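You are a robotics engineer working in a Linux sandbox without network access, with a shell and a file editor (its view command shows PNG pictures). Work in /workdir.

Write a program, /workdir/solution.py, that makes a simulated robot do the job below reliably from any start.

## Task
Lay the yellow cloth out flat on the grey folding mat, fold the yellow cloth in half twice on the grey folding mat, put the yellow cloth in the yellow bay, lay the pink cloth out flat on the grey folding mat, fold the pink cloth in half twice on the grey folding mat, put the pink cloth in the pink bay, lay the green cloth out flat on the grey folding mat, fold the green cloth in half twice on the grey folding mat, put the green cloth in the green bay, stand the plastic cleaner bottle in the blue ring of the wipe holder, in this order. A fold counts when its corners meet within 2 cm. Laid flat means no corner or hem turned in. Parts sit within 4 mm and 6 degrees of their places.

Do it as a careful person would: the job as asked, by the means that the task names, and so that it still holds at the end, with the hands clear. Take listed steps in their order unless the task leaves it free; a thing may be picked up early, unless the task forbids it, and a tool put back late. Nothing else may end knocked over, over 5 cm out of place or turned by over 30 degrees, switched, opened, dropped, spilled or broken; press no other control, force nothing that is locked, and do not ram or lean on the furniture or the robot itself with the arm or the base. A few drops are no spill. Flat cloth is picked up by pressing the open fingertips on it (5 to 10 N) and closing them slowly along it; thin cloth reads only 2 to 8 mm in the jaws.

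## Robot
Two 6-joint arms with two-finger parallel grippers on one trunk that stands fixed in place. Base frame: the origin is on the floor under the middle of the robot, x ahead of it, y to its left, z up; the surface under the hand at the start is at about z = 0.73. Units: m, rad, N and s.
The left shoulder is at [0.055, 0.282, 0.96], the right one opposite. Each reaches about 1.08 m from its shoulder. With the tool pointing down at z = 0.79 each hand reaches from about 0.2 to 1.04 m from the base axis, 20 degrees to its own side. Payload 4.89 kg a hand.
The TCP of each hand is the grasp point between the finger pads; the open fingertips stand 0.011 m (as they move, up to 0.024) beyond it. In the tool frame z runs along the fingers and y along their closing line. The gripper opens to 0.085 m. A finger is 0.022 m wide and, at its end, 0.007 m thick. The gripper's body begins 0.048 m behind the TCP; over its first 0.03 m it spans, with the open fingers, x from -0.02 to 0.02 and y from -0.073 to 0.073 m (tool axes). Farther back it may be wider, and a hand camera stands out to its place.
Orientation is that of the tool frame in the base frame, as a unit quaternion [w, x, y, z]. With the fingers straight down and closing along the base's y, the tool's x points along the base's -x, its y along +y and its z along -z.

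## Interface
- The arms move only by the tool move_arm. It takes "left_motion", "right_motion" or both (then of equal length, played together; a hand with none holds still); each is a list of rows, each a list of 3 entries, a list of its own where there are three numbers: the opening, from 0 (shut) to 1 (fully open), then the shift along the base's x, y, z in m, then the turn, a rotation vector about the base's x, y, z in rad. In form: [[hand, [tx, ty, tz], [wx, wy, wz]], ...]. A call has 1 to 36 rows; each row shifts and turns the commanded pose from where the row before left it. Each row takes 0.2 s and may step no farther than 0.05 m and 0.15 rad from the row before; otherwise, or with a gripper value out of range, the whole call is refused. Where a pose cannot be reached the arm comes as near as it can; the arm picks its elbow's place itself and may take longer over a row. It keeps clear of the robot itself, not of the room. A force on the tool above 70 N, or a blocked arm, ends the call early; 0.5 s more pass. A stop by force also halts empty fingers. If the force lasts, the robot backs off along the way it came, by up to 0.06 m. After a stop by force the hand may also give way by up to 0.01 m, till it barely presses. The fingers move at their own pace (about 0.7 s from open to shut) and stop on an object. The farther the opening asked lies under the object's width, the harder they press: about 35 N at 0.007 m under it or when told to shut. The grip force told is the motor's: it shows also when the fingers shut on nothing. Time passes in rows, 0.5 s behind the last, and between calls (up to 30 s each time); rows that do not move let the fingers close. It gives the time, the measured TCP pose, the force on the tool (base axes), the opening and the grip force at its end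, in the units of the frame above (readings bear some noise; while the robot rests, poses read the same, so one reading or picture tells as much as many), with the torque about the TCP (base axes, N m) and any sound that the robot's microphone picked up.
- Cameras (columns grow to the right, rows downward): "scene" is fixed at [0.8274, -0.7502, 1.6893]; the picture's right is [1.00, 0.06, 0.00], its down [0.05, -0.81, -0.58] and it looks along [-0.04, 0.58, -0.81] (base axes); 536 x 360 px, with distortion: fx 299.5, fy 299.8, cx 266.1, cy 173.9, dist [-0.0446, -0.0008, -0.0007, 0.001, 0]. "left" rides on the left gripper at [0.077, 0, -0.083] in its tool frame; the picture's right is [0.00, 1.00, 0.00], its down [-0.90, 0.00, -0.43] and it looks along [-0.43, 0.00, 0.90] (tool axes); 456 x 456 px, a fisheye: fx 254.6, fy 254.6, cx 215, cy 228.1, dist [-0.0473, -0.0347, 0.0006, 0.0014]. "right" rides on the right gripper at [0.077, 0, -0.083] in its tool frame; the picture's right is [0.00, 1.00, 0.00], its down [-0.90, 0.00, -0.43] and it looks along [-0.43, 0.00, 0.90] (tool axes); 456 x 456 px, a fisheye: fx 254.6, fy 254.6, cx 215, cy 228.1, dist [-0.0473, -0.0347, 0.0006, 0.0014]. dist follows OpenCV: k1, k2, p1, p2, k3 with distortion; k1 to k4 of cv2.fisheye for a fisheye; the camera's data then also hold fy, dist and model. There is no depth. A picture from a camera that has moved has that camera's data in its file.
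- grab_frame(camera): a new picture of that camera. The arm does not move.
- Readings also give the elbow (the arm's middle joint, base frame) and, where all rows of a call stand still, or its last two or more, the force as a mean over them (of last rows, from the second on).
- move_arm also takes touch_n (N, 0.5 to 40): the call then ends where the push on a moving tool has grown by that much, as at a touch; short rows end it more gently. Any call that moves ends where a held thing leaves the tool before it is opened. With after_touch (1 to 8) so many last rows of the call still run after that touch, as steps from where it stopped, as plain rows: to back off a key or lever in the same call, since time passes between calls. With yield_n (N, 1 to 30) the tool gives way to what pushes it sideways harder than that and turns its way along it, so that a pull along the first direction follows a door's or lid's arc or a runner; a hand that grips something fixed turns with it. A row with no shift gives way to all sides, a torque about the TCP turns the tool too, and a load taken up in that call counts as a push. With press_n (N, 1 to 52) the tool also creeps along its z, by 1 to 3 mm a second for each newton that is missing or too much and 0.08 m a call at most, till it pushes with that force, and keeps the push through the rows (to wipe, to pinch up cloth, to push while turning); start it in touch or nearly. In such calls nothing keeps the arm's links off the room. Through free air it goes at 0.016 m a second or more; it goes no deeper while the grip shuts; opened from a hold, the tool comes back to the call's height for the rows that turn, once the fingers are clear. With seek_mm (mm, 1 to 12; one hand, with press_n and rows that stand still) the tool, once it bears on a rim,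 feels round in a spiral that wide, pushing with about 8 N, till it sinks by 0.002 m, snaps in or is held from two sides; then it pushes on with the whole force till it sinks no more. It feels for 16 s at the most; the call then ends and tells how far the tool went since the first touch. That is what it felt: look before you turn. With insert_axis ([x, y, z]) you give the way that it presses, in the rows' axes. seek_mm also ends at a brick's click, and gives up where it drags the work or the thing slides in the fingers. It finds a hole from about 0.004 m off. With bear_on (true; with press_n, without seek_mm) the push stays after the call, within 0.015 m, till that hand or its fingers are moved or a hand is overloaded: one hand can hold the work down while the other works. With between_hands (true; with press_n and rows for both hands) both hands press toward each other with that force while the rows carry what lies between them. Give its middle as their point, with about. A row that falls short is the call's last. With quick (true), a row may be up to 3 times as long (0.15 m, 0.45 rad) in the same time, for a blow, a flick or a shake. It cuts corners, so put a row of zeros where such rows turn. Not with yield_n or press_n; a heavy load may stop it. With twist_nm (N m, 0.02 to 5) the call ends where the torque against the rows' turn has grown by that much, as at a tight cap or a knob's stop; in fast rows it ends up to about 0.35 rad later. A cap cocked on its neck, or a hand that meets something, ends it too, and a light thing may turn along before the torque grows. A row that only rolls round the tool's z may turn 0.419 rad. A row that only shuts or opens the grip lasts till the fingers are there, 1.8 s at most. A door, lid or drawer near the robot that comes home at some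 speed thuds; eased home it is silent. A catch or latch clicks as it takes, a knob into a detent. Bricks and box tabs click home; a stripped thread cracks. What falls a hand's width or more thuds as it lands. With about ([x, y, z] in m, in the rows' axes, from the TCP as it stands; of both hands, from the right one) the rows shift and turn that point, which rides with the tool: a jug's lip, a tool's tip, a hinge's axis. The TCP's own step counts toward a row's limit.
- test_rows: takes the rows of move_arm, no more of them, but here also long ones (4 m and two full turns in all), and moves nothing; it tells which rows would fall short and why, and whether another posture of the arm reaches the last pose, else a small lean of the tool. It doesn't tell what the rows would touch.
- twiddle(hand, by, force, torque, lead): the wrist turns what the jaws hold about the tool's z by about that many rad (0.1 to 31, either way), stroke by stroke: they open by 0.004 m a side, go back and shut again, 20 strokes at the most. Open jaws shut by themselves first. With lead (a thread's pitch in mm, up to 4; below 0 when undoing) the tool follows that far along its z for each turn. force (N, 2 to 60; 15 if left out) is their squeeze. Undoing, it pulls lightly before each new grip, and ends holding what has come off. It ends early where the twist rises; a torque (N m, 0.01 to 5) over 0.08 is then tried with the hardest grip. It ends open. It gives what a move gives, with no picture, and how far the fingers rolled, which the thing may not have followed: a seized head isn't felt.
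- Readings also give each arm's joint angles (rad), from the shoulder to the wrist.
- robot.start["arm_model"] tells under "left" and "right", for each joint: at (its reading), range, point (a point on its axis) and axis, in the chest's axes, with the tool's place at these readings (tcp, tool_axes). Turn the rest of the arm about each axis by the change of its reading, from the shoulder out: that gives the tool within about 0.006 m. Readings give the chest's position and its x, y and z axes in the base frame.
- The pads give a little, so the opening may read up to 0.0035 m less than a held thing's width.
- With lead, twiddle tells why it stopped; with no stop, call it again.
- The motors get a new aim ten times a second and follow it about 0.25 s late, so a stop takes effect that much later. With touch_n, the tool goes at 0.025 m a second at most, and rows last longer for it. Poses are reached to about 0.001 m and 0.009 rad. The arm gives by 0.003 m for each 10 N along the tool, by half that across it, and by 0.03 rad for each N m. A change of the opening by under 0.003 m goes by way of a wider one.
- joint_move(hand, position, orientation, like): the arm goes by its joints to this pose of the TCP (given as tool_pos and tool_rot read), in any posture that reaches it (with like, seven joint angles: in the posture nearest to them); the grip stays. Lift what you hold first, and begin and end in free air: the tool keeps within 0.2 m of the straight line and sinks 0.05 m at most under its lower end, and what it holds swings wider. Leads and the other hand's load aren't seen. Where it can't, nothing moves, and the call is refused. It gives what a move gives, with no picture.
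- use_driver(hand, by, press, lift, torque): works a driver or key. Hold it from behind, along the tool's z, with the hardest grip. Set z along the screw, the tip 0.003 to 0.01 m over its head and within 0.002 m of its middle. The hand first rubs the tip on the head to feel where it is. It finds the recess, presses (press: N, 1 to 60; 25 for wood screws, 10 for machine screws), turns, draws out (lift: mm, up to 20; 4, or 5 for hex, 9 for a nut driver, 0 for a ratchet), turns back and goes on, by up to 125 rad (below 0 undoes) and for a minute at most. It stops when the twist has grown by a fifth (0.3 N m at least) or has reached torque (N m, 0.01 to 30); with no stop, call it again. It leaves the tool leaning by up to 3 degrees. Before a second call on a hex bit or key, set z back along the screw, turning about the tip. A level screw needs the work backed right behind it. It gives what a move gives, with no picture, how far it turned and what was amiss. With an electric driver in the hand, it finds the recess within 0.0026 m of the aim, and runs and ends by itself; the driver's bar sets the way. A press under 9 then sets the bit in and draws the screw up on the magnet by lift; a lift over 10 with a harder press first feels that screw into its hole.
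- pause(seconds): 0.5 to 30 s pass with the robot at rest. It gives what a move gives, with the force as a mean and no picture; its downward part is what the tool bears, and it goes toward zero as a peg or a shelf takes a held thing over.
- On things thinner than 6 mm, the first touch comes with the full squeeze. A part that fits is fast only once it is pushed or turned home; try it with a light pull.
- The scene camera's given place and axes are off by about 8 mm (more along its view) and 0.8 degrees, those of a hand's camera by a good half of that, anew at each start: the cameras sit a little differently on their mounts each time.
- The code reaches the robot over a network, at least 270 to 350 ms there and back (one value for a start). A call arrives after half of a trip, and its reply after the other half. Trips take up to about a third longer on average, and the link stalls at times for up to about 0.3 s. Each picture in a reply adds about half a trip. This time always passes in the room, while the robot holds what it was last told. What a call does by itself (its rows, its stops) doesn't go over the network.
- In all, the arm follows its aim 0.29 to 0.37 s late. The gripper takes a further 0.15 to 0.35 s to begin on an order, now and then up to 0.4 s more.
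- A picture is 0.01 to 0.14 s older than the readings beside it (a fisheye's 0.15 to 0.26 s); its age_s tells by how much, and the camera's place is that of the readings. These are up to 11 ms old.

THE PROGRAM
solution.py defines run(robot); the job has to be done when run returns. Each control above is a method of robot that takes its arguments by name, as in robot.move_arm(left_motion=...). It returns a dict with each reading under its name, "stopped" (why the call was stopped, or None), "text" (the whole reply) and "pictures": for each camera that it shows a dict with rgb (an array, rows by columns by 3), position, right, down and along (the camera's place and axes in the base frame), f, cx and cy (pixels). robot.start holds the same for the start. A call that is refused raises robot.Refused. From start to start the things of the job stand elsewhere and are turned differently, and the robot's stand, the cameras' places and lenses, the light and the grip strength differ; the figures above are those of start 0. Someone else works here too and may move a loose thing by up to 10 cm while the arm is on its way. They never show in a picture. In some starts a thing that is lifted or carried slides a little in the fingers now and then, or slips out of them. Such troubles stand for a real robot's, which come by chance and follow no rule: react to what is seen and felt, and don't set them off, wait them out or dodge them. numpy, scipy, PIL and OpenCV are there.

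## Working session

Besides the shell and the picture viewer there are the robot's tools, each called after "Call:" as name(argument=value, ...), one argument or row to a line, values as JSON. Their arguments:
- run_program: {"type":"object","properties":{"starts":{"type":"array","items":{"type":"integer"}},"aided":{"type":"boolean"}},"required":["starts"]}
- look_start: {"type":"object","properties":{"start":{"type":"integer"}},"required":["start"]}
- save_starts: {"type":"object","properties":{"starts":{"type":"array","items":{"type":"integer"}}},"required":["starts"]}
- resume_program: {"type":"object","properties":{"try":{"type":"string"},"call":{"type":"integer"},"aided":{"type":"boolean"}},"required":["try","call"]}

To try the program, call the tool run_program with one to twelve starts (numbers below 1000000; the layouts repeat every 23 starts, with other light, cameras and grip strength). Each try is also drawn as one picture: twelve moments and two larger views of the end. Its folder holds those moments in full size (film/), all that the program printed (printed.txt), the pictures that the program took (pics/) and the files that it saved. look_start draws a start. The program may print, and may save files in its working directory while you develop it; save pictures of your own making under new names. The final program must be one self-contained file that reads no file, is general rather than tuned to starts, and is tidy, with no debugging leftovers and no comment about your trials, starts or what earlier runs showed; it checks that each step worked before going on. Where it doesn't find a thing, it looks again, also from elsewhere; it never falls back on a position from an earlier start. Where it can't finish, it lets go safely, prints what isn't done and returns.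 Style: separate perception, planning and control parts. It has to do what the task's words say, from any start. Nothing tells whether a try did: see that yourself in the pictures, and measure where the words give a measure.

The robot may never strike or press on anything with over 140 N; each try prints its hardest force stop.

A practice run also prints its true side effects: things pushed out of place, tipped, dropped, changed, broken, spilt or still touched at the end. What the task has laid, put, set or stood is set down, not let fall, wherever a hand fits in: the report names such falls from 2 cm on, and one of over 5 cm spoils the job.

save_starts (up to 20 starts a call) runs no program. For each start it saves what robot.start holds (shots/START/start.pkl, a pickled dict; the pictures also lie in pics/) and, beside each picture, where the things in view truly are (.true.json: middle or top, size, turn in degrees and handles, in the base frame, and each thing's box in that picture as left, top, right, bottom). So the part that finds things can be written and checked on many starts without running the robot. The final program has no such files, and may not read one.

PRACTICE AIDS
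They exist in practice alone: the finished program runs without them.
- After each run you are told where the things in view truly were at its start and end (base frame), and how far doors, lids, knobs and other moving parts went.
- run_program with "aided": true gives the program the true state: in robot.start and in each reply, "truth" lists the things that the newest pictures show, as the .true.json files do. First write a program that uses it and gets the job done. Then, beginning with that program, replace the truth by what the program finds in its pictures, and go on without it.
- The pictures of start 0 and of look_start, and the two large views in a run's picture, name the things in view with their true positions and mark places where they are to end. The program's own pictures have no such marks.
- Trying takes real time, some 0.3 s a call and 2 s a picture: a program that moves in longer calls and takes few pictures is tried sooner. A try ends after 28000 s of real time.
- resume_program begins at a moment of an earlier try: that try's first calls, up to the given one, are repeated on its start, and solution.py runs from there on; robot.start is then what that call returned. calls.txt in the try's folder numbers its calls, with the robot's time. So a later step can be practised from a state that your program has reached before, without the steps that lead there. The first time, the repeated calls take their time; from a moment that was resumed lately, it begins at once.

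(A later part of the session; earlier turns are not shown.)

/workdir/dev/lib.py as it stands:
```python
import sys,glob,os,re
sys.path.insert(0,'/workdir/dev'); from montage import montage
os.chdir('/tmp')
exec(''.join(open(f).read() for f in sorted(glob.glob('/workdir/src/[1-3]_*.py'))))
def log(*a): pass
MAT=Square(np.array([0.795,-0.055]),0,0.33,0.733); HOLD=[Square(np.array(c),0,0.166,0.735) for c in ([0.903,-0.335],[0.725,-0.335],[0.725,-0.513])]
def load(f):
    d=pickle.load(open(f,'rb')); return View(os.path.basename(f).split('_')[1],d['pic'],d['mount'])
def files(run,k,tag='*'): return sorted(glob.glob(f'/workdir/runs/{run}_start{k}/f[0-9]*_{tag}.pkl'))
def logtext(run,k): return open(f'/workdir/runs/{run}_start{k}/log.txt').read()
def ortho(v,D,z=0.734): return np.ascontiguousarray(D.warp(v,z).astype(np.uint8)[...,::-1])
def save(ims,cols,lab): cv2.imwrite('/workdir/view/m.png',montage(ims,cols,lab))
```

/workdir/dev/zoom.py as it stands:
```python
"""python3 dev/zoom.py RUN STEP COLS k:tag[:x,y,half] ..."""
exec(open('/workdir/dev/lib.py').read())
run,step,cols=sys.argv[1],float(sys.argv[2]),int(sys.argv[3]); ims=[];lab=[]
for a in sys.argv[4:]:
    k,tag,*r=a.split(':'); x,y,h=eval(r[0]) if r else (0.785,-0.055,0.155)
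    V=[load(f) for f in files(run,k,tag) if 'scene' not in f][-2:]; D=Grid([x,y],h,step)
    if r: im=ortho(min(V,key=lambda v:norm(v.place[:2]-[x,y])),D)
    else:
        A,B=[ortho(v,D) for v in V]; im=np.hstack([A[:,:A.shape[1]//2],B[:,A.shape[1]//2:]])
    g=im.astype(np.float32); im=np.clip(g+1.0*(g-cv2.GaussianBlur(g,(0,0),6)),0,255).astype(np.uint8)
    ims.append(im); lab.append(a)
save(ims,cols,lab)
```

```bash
        raised = {hand: reaching(hand, at(pose.tip, max(pose.tip[2], TABLE_Z + 0.15)), pose.yaw, pose.gap, pose.lean)
                  for hand, pose in {**arms.poses, **free}.items()}
        arms.move(free, {}, {}, raised)
        for hand in holding:
            end, way = list(self.plan.lanes())[4 + (hand == "right")]
            lane = [{hand: reaching(hand, at(end - back * way, self.plan.mat.z + height), arms.poses[hand].yaw, 0.0)}
                    for back, height in lay_track(0.3, 0.02)]
            self.go({OTHER[hand]: self.plan.park(OTHER[hand]), **lane[0]})
            arms.move(*lane[1:], hands=[hand])
            self.release([hand])

    def put_away(self, colour):
        """Lays a cloth flat, folds it twice and stows it; after a step that fails it goes on from what it sees."""
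        plan, arms = self.plan, self.arms
        folds, crease, held, missed = None, None, [], []
        for _ in range(OPT.get('goes', 45)):
            self.count = getattr(self, 'count', -1) + 1; arms.tag = '%s%d' % (colour[0], self.count); OPT.get('vary', lambda: 0)()  #DBG
            handling = None
            try:
                cloth = self.see(colour)
                if is_flat(cloth) and plan.mat.outside(cloth.quad.corners).max() < 0.003:
                    folds = 0
                elif folds is not None:
                    folds = next((count for count in (folds + 1, folds) if count in (1, 2) and is_folded(cloth, count)), None)
                log('FOLDS', folds); OPT['peek'] = folds in (1, 2)  #DBG
                if folds is None:
                    handling = plan.flatten(arms.poses, cloth, held, missed)
                elif folds == 0:
                    handling = plan.first_fold(arms.poses, cloth)
                elif folds == 1:
                    handling = plan.second_fold(arms.poses, cloth, crease)
                else:
                    handling = plan.stow(arms.poses, cloth, crease, plan.bays[colour])
                if handling is None:
                    raise Setback("no grip on the cloth can be reached")
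                held, missed, crease = self.handle(handling), [], handling.way
                if folds == 2: arms.tag = 'bay' + arms.tag  #DBG
                if folds == 2 and is_stowed(self.views_of(plan.bays[colour].centre), colour, plan.bays[colour]):
                    return
            except Setback as setback:
                log('SETBACK', setback)  #DBG
                missed += [grip.xy for grip in handling.grips.values()] if handling else []
                self.recover()
        raise Setback(f"the {colour} cloth would not lie as it should")

    # ------------------------------------------------------------ the bottle

    def see_cap(self):
        """The middle of the bottle's cap, from close by."""
        plan = self.plan
        rough = self.search(find_cap, self.views_from(plan.watch()), "bottle")
        plan.cap = rough
        close = find_cap(self.views_of(rough[:2] - [0.15, 0], "right"))
        plan.cap = rough if close is None else close
        log('CAP', rough, close)  #DBG
        return plan.cap

    def grasp_bottle(self, cap):
        """Takes the upright bottle by its body; returns where its foot is and the hand's lean."""
        plan, arms = self.plan, self.arms
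        for _ in range(3):
            foot = at(cap, max(cap[2] - CAP_HEIGHT, TABLE_Z) if cap[2] - CAP_HEIGHT > TABLE_Z + 0.012 else TABLE_Z)
            lean = plan.bottle_lean(foot)
            if lean is None:
                raise Setback("the bottle is out of reach")
            grasp = plan.bottle_pose(foot, OPEN, lean)
            ready = grasp.moved(-0.1 * grasp.axis)
            views = self.views_from({"right": ready, "left": plan.lookout("left", plan.mat.centre + [0.05, 0.2], -0.9, 0.2)})
            seen = find_cap(views)
            log('CAP2', cap, seen, lean)  #DBG
            if seen is None:
                raise Setback("the bottle is not where it was")
            moved, cap = norm(seen[:2] - cap[:2]), seen
            plan.cap = cap
            if moved < 0.015:
                foot = at(cap, foot[2])
                grasp = plan.bottle_pose(foot, OPEN, lean)
                arms.move({"right": grasp.moved(-0.08 * grasp.axis)}, {"right": grasp}, hands=["right"], stride=0.02, settle=True)
                arms.move({"right": grasp.moved(gap=0.0)}, hands=["right"], settle=True)
                if abs(arms.gap("right") - BOTTLE_WIDTH) > 0.008:
                    raise Setback("the fingers missed the bottle")
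                return foot, lean
        raise Setback("the bottle does not stay where it is")

    def seat_bottle(self, foot, lean):
        """Carries the held bottle low over the ring, feels it in and lets go."""
        plan, arms, ring = self.plan, self.arms, self.ring

        def holding(xy, z):
            return {"right": plan.bottle_pose(at(xy, z), 0.0, lean)}

        def foot_height():
            return arms.measured("right").pos[2] - 0.078

        over = ring.top + 0.014
        arms.move(holding(foot, foot[2] + 0.04), holding(foot[:2] + 0.03 * unit(ring.centre - foot[:2]), max(over, foot[2] + 0.04)),
                  holding(ring.centre, over), hands=["right"], stride=0.025, settle=True)
        arms.look('right'); arms.look('left')  #DBG
        down = holding(ring.centre, HOLDER_FLOOR_Z - 0.008)
        arms.move(down, hands=["right"], stride=0.004, touch_n=4.0)
        log('FOOT', foot_height())  #DBG
        if foot_height() > HOLDER_FLOOR_Z + 0.01:
            arms.move({}, {}, hands=["right"], press_n=10, seek_mm=8, insert_axis=[0, 0, -1])
            log('FOOT', foot_height())  #DBG
        self.free_bottle()

    def free_bottle(self):
        pose = self.arms.poses["right"].moved(gap=OPEN)
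        self.arms.move({"right": pose}, {}, {"right": pose.moved(-0.12 * pose.axis)}, hands=["right"], stride=0.02)

    def stand_bottle(self):
        self.arms.tag = 'bottle'  #DBG
        for _ in range(OPT.get('bottle_goes', 5)):
            cap = self.see_cap()
            if norm(cap[:2] - self.ring.centre) < 0.01 and abs(cap[2] - CAP_HEIGHT - HOLDER_FLOOR_Z) < 0.012:
                return
            try:
                self.seat_bottle(*self.grasp_bottle(cap))
            except Setback as setback:
                log('SETBACK', setback)  #DBG
                self.free_bottle()
        raise Setback("the bottle would not stand in its ring")
'''
open(p,'w').write(s)
E
cat > dev/x10.py <<'E'

def run(robot):
    job = Job(robot)
    k = int(round(robot.start['pictures']['scene']['f'] * 100))
    rng = np.random.default_rng(k)
    colour = rng.choice(['yellow', 'yellow', 'pink'])
    def vary():
        OPT.update(back=float(rng.choice([0.0, 0.015])), force2=float(rng.choice([9, 20])))
        log('MODE', 'b%d_f%d' % (OPT['back'] * 1000, OPT['force2']))
    OPT.update(vary=vary, goes=14, bottle_goes=2)
    job.plan.random = rng
    job.survey()
    try: job.put_away(colour); print('stowed')
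    except Setback as e: log(e)
    job.stand_bottle(); print('bottle')
E
python3 dev/build.py dev/x10.py; sed -i 's/^SEQ=.*/def rot(P,a):\n    c=P.mean(0); return c+(P-c)@np.array([[np.cos(a),np.sin(a)],[-np.sin(a),np.cos(a)]])\nSEQ=[None,KITE,np.array([[0.88,-0.18],[0.85,0.06],[0.72,0.12],[0.63,-0.1]]),sq([0.785,-0.055],0.128),rot(sq([0.783,-0.055],[0.065,0.128]),0.9),sq([0.775,-0.055],0.065),"bay"]/' dev/mock.py; for k in 0 3 7; do python3 dev/mock.py $k; grep -E 'chosen|FOLDS|CAP|FOOT' /tmp/mock/log.txt | cut -c1-150; done
```

```text
1539 lines
t 121.3 NEAR 0.108538044555086
t 123.3 NEAR 0.108538044555086
t 127.7 NEAR 0.10871984919638741
t 130.6 NEAR 0.10939763518087897
t 136.2 NEAR 0.10939763518087897
stowed
bottle
t 211 {'pink': 0, 'green': 0, 'yellow': 6} [ 0.903 -0.513  0.735]
FOLDS None
chosen T0.15 {'right': ([0.685, 0.22], 3.12)}
FOLDS None
chosen K0.44 {'left': ([0.794, 0.072], 0.72), 'right': ([0.745, -0.176], -1.59)}
FOLDS None
chosen P2_1.13 {'left': ([0.744, 0.098], 1.15), 'right': ([0.662, -0.101], -1.92)}
FOLDS 0
chosen F1 {'left': ([0.789, 0.059], 1.57), 'right': ([0.789, -0.169], 1.57)}
FOLDS 1
chosen F2 {'left': ([0.814, -0.016], 0.9), 'right': ([0.753, -0.092], -2.25)}
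FOLDS 2
chosen ST {'right': ([0.827, -0.055], 1.57)}
CAP [1.0901, -0.1898, 0.8507] [1.0902, -0.19, 0.8508]
CAP2 [1.0902, -0.19, 0.8508] [1.0899, -0.1898, 0.8508] 0.75
FOOT 0.735
CAP [0.9031, -0.513, 0.8557] [0.9035, -0.5129, 0.8557]
t 122.7 NEAR 0.10843642876978389
t 124.7 NEAR 0.10843642876978389
t 129.1 NEAR 0.10861804722709423
t 132.0 NEAR 0.10929601939557687
t 137.6 NEAR 0.10929601939557687
stowed
bottle
t 214 {'pink': 6, 'green': 0, 'yellow': 0} [ 0.903 -0.513  0.735]
FOLDS None
chosen T0.14 {'left': ([0.97, 0.145], -1.54)}
FOLDS None
chosen K0.14 {'left': ([0.795, 0.072], 0.74), 'right': ([0.745, -0.181], -1.58)}
FOLDS None
chosen P1_1.06 {'left': ([0.65, -0.075], 2.8), 'right': ([0.867, -0.164], -0.88)}
FOLDS 0
chosen F1 {'left': ([0.789, 0.059], 1.57), 'right': ([0.789, -0.168], 1.57)}
FOLDS 1
chosen F2 {'left': ([0.814, -0.016], 0.89), 'right': ([0.753, -0.092], -2.25)}
FOLDS 2
chosen ST {'right': ([0.827, -0.055], 1.57)}
CAP [1.0476, -0.1539, 0.8511] [1.0483, -0.1539, 0.8508]
CAP2 [1.0483, -0.1539, 0.8508] [1.0482, -0.1541, 0.8508] 0.75
FOOT 0.735
CAP [0.903, -0.5126, 0.8557] [0.9029, -0.5127, 0.8558]
t 119.7 NEAR 0.10844367958610063
t 121.7 NEAR 0.10844367958610064
t 126.1 NEAR 0.10862517509520223
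t 129.0 NEAR 0.10930327021189365
t 134.6 NEAR 0.10930327021189365
stowed
bottle
t 210 {'pink': 0, 'green': 0, 'yellow': 6} [ 0.903 -0.513  0.735]
FOLDS None
chosen T0.15 {'left': ([0.795, 0.228], 0.03)}
FOLDS None
chosen K0.42 {'left': ([0.706, 0.08], 2.36), 'right': ([0.746, -0.181], -1.59)}
FOLDS None
chosen P2_1.10 {'left': ([0.744, 0.098], 1.15), 'right': ([0.662, -0.101], -1.91)}
FOLDS 0
chosen F1 {'left': ([0.789, 0.059], 1.57), 'right': ([0.789, -0.169], 1.57)}
FOLDS 1
chosen F2 {'left': ([0.814, -0.016], 0.89), 'right': ([0.753, -0.092], -2.25)}
FOLDS 2
chosen ST {'right': ([0.827, -0.055], 1.57)}
CAP [1.0475, -0.2232, 0.8503] [1.0473, -0.2229, 0.8507]
CAP2 [1.0473, -0.2229, 0.8507] [1.0474, -0.2231, 0.8509] 0.75
FOOT 0.735
CAP [0.9026, -0.5125, 0.8561] [0.903, -0.5128, 0.8554]
```

Call:
run_program(
  starts=[0,1,2,3,4,5,6,7,8,9,10,11],
)

```text
start 0: the simulator could not run this start; take another

start 1: the simulator could not run this start; take another

start 2: the simulator could not run this start; take another

start 3: the simulator could not run this start; take another

start 4: the simulator could not run this start; take another

start 5: the simulator could not run this start; take another

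start 6: the simulator could not run this start; take another

start 7: the simulator could not run this start; take another

start 8: the simulator could not run this start; take another

start 9: the simulator could not run this start; take another

start 10: the simulator could not run this start; take another

start 11: the simulator could not run this start; take another
```

```bash
cd /workdir; ls -d runs/01* 2>/dev/null; ls runs/010_start0 2>/dev/null | head; df -h /workdir | tail -1; du -sh runs; ls -la solution.py
```

```text
runs/010_start0
runs/010_start1
runs/010_start10
runs/010_start11
runs/010_start2
runs/010_start3
runs/010_start4
runs/010_start5
runs/010_start6
runs/010_start7
runs/010_start8
runs/010_start9
f001_scene_cal.pkl
f002_left_cal.pkl
f003_right_cal.pkl
f004_left_cal.pkl
f005_right_cal.pkl
f006_right_bays.pkl
f007_right_bays.pkl
f008_left_y0.pkl
f009_right_y0.pkl
f010_left_y0.pkl
/dev/vda        252G  2.7G   79G   4% /
1.2G	runs
-rw-r--r-- 1 agent agent 74506 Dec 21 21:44 solution.py
```

```bash
cd /workdir && for k in 0 1 2 3 4 5 6 7 8 9 10 11; do echo "$k $(ls runs/010_start$k | wc -l) $(grep '^t ' runs/010_start$k/log.txt | tail -1 | cut -c1-60) | $(tail -1 runs/010_start$k/log.txt | cut -c1-80)"; done; ls runs/010_start0 | grep -v pkl; ls -la --time-style=full-iso runs/010_start*/log.txt | awk '{print $7}' | cut -c1-8 | tr '\n' ' '
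```

```text
0 25 t 175.6 real 984 rows 4 {'press_n': 9.0} [] | PINCH {'left': 0.003, 'right': 0.0031}
1 23 t 148.2 real 823 rows 4 {'press_n': 9.0} [] | PINCH {'left': 0.0026, 'right': 0.0038}
2 25 t 167.0 real 983 rows 2 {'touch_n': 2.0} ["stopped in row 1  | STRETCH 0.2175 0
3 23 t 150.4 real 973 rows 4 {'press_n': 9.0} [] | PINCH {'left': 0.0023, 'right': 0.0102}
4 25 t 165.4 real 871 rows 16 {} [] |      right [0.6774, -0.1691, 0.7576] err [-0.0, 0.2, -0.7] yaw 1.50 lean 0.00 F 
5 23 t 150.9 real 885 rows 15 {} [] |      right [0.7138, -0.1626, 0.7574] err [-0.7, 0.4, -0.9] yaw 1.08 lean 0.00 F 
6 25 t 173.5 real 976 rows 15 {} [] |      right [0.7262, -0.1894, 0.759] err [-0.8, -0.5, 0.7] yaw 1.38 lean 0.00 F [
7 21 t 123.6 real 815 rows 17 {} [] |      right [0.7843, -0.1966, 0.7592] err [0.4, 0.1, 0.9] yaw 1.72 lean 0.00 F [0
8 23 t 145.1 real 846 rows 15 {} [] |      right [0.8573, -0.1665, 0.7576] err [2.0, 0.8, -0.7] yaw -0.87 lean 0.00 F 
9 24 t 150.5 real 877 rows 8 {} [] | look 20 left y5
10 23 t 131.9 real 815 rows 22 {} [] | chosen P1_0.49 {'left': ([0.691, -0.045], 2.5), 'right': ([0.86, -0.174], -1.14)
11 23 t 144.2 real 873 rows 4 {'press_n': 9.0} [] | PINCH {'left': 0.0027, 'right': 0.0035}
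log.txt
pics
printed.txt
solution.py
22:02:51 22:02:53 22:02:57 22:02:43 22:02:57 22:02:45 22:02:31 22:02:53 22:02:49 22:02:41 22:03:21 22:02:57 
```

```bash
cd /workdir && cat runs/010_start0/printed.txt | head -5; python3 dev/seq.py 009 0.002 10 0 >/dev/null; python3 dev/seq.py 010 0.0022 12 0:. 1:. 2:. 3:. 4:. 5:. 6:. 7:. 8:. 9:. 10:. 11:.; python3 dev/pinches.py 010; grep -h SETBACK runs/010_start*/log.txt | cut -c1-90 | sort | uniq -c | sort -rn
```

```text
mode {'b0_f20': '1/29', 'b0_f9': '0/18', 'b15_f20': '0/21', 'b15_f9': '1/28'}
gap0 {37: '0/2', 38: '2/77', 39: '0/15', 43: '0/2'}
h {'left': '1/48', 'right': '1/48'}
n {1: '0/20', 2: '2/76'}
lean>0.05 0 2
      2 SETBACK stopped in row 4 (left hand): the held thing left the tool; the commanded pose is 
```

View /workdir/view/m.png

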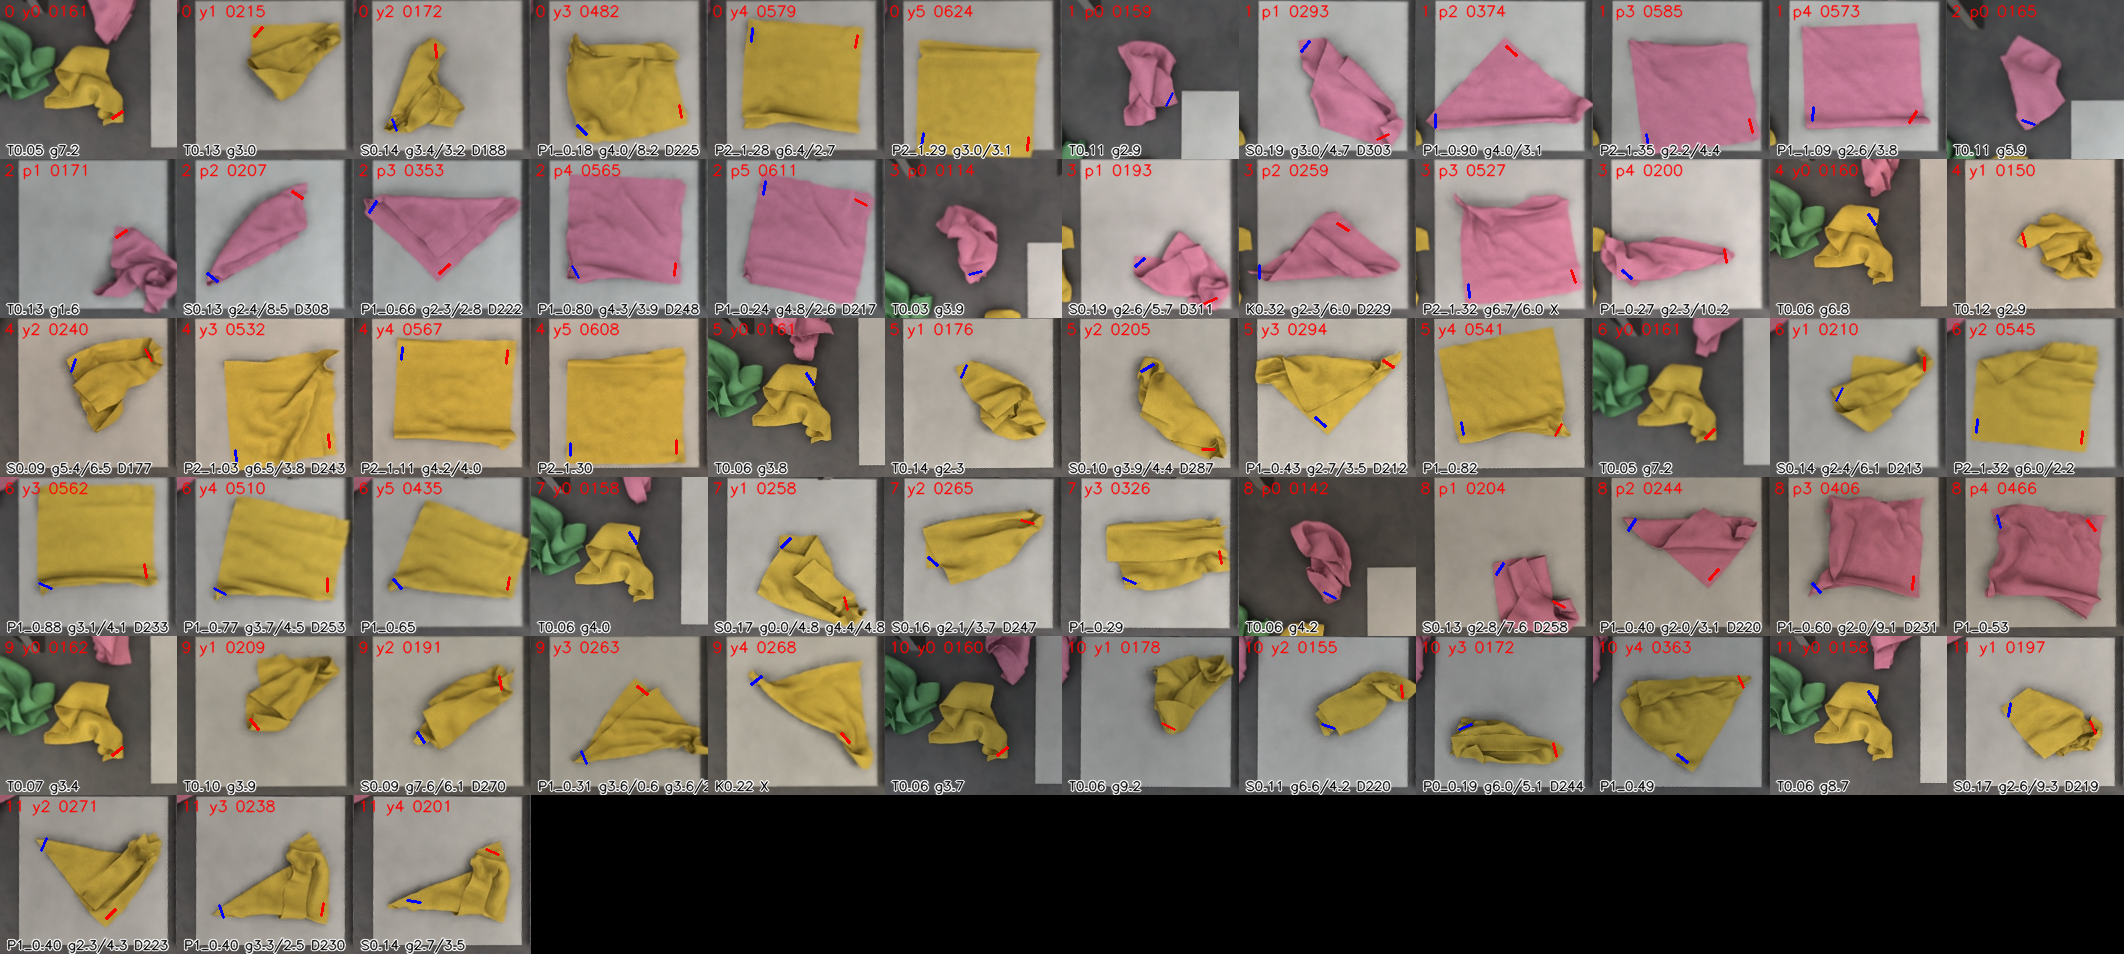

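```bash
cd /workdir && for a in 0:y3 0:y4 1:p3 4:y3 4:y4 6:y2; do k=${a%:*}; t=${a#*:}; grep -B3 "SEE $t " runs/010_start$k/log.txt | grep MODE | tr '\n' ' '; n=${t:0:1}$((${t:1}+1)); grep "SEE $n " runs/010_start$k/log.txt; done; python3 dev/zoom.py 010 0.0008 4 0:y4 0:y5 1:p4 2:p5 4:y4 4:y5 6:y3 1:p3; awk '/SEE y4/,/SEE y5/' runs/010_start0/log.txt | cut -c1-150
```

```text
MODE b15_f20 SEE y4 area 0.0579 centre [0.7972, -0.0551] sides [0.23, 0.2555, 0.2211, 0.2552] gaps [0.0012, 0.0021, 0.0045, 0.0074] stray 0.0177 skew 0.0462 yaw -0.0629
MODE b0_f20 SEE y5 area 0.0624 centre [0.7398, -0.0487] sides [0.2339, 0.2602, 0.2517, 0.2556] gaps [0.0045, 0.002, 0.0049, 0.0003] stray 0.0072 skew 0.0825 yaw -0.0391
MODE b15_f9 SEE p4 area 0.0573 centre [0.7933, -0.0518] sides [0.2593, 0.2227, 0.2564, 0.2232] gaps [0.0041, 0.0037, 0.0051, 0.0006] stray 0.0038 skew 0.0085 yaw 0.0432
MODE b15_f9 SEE y4 area 0.0567 centre [0.8015, -0.0687] sides [0.2285, 0.2564, 0.2128, 0.2557] gaps [0.0039, 0.0032, 0.0004, 0.0014] stray 0.0125 skew 0.0416 yaw -0.0475
MODE b15_f9 SEE y5 area 0.0608 centre [0.7594, -0.0554] sides [0.2556, 0.2572, 0.2591, 0.2178] gaps [0.0023, 0.005, 0.0043, 0.0005] stray 0.0094 skew 0.1666 yaw 0.0019
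MODE b0_f9 SEE y3 area 0.0562 centre [0.8343, -0.0594] sides [0.2574, 0.2103, 0.254, 0.228] gaps [0.0071, 0.0011, 0.003, 0.0079] stray 0.013 skew 0.0762 yaw 0.0658
SEE y4 area 0.0579 centre [0.7972, -0.0551] sides [0.23, 0.2555, 0.2211, 0.2552] gaps [0.0012, 0.0021, 0.0045, 0.0074] stray 0.0177 skew 0.0462 yaw -0
FOLDS None
options [('P2_', 1.28), ('P2_', 0.92), ('P2_', 0.87), ('P2_', 0.88), ('K', 0.05), ('K', 0.05)]
chosen P2_1.28 {'left': ([0.884, 0.054], 1.49), 'right': ([0.87, -0.176], -1.72)}
t 141.7 real 716 rows 17 {} []
     left [0.8825, 0.0525, 0.7582] err [-1.1, -1.6, -0.1] yaw -1.66 lean 0.00 F [0.6, -0.2, -0.5] gap 0.0384 0.0
     right [0.8693, -0.1754, 0.7587] err [-1.1, 0.9, 0.4] yaw 1.42 lean 0.00 F [-0.5, -0.1, 0.2] gap 0.0379 0.0
t 148.2 real 756 rows 4 {'press_n': 9.0} []
     left [0.8851, 0.0532, 0.7589] err [1.5, -0.9, 0.6] yaw -1.66 lean 0.00 F [0.5, -2.3, 9.9] gap 0.0064 15.5
     right [0.8723, -0.1761, 0.7584] err [1.9, 0.2, 0.1] yaw 1.42 lean 0.00 F [5.1, 0.5, 8.5] gap 0.0027 10.0
PINCH {'left': 0.0064, 'right': 0.0027}
t 152.2 real 780 rows 11 {} []
     left [0.5719, 0.0599, 0.9839] err [-1.3, 0.1, -3.1] yaw -1.57 lean 0.00 F [-0.4, -0.8, -0.6] gap 0.0031 5.7
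     right [0.5735, -0.1707, 0.9813] err [-0.7, 0.3, -5.7] yaw 1.58 lean 0.00 F [-0.1, 0.7, -0.9] gap 0.0027 8.7
t 155.4 real 856 rows 11 {} []
     left [0.8217, 0.0616, 0.7589] err [-1.5, 0.7, -1.1] yaw -1.57 lean 0.00 F [-1.9, -0.3, 4.5] gap 0.0031 6.0
     right [0.8238, -0.1697, 0.7589] err [-0.4, 0.2, -1.1] yaw 1.58 lean 0.00 F [-1.6, 0.5, 3.1] gap 0.0027 9.3
t 158.3 real 878 rows 8 {'press_n': 4} []
     left [0.8505, 0.0643, 0.7565] err [-2.7, 0.3, -1.3] yaw -1.57 lean 0.00 F [-3.8, -1.1, 4.6] gap 0.0423 1.6
     right [0.853, -0.1726, 0.7563] err [-1.2, 0.1, -1.5] yaw 1.58 lean 0.00 F [-3.6, -0.2, 4.7] gap 0.0434 2.5
t 163.3 real 910 rows 16 {} []
     left [0.8086, 0.0562, 0.9772] err [2.9, 0.8, 1.2] yaw 0.00 lean 0.00 F [0.4, -0.1, 0.6] gap 0.0852 0.1
     right [0.805, -0.1649, 0.9751] err [-0.7, -0.3, -0.9] yaw 0.00 lean 0.00 F [-0.1, 0.5, 1.1] gap 0.0847 0.2
MODE b15_f9
look 20 left y5
look 21 right y5
SEE y5 area 0.0624 centre [0.7398, -0.0487] sides [0.2339, 0.2602, 0.2517, 0.2556] gaps [0.0045, 0.002, 0.0049, 0.0003] stray 0.0072 skew 0.0825 yaw -
```

View /workdir/view/m.png

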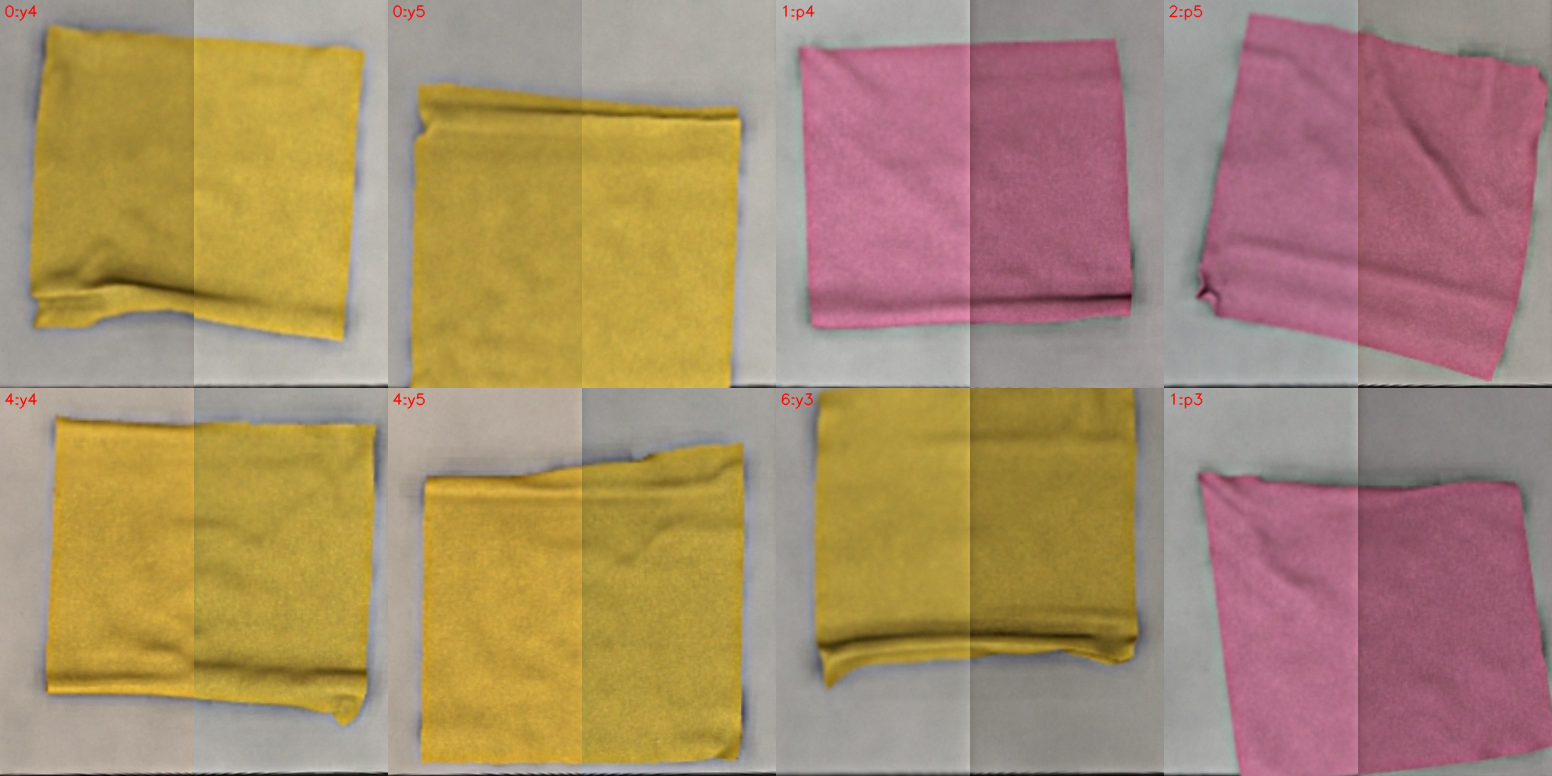

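```bash
cd /workdir; wc -l src/* dev/*.py
```

```text
    97 src/1_common.py
   536 src/2_perception.py
   547 src/3_planning.py
   337 src/4_control.py
   170 dev/base.py
    10 dev/build.py
    69 dev/cal.py
    20 dev/e1.py
    27 dev/e2.py
    73 dev/e3.py
    37 dev/e4.py
     7 dev/guard.py
    12 dev/lib.py
    66 dev/lib0.py
    87 dev/mock.py
    14 dev/montage.py
    25 dev/pinches.py
    12 dev/raw.py
    20 dev/replan.py
    27 dev/seq.py
    17 dev/show.py
    12 dev/t_cal.py
    18 dev/t_hold.py
    22 dev/t_tips.py
    15 dev/x10.py
    25 dev/x8.py
    26 dev/x9.py
    33 dev/xcommon.py
    12 dev/zoom.py
  2373 total
```

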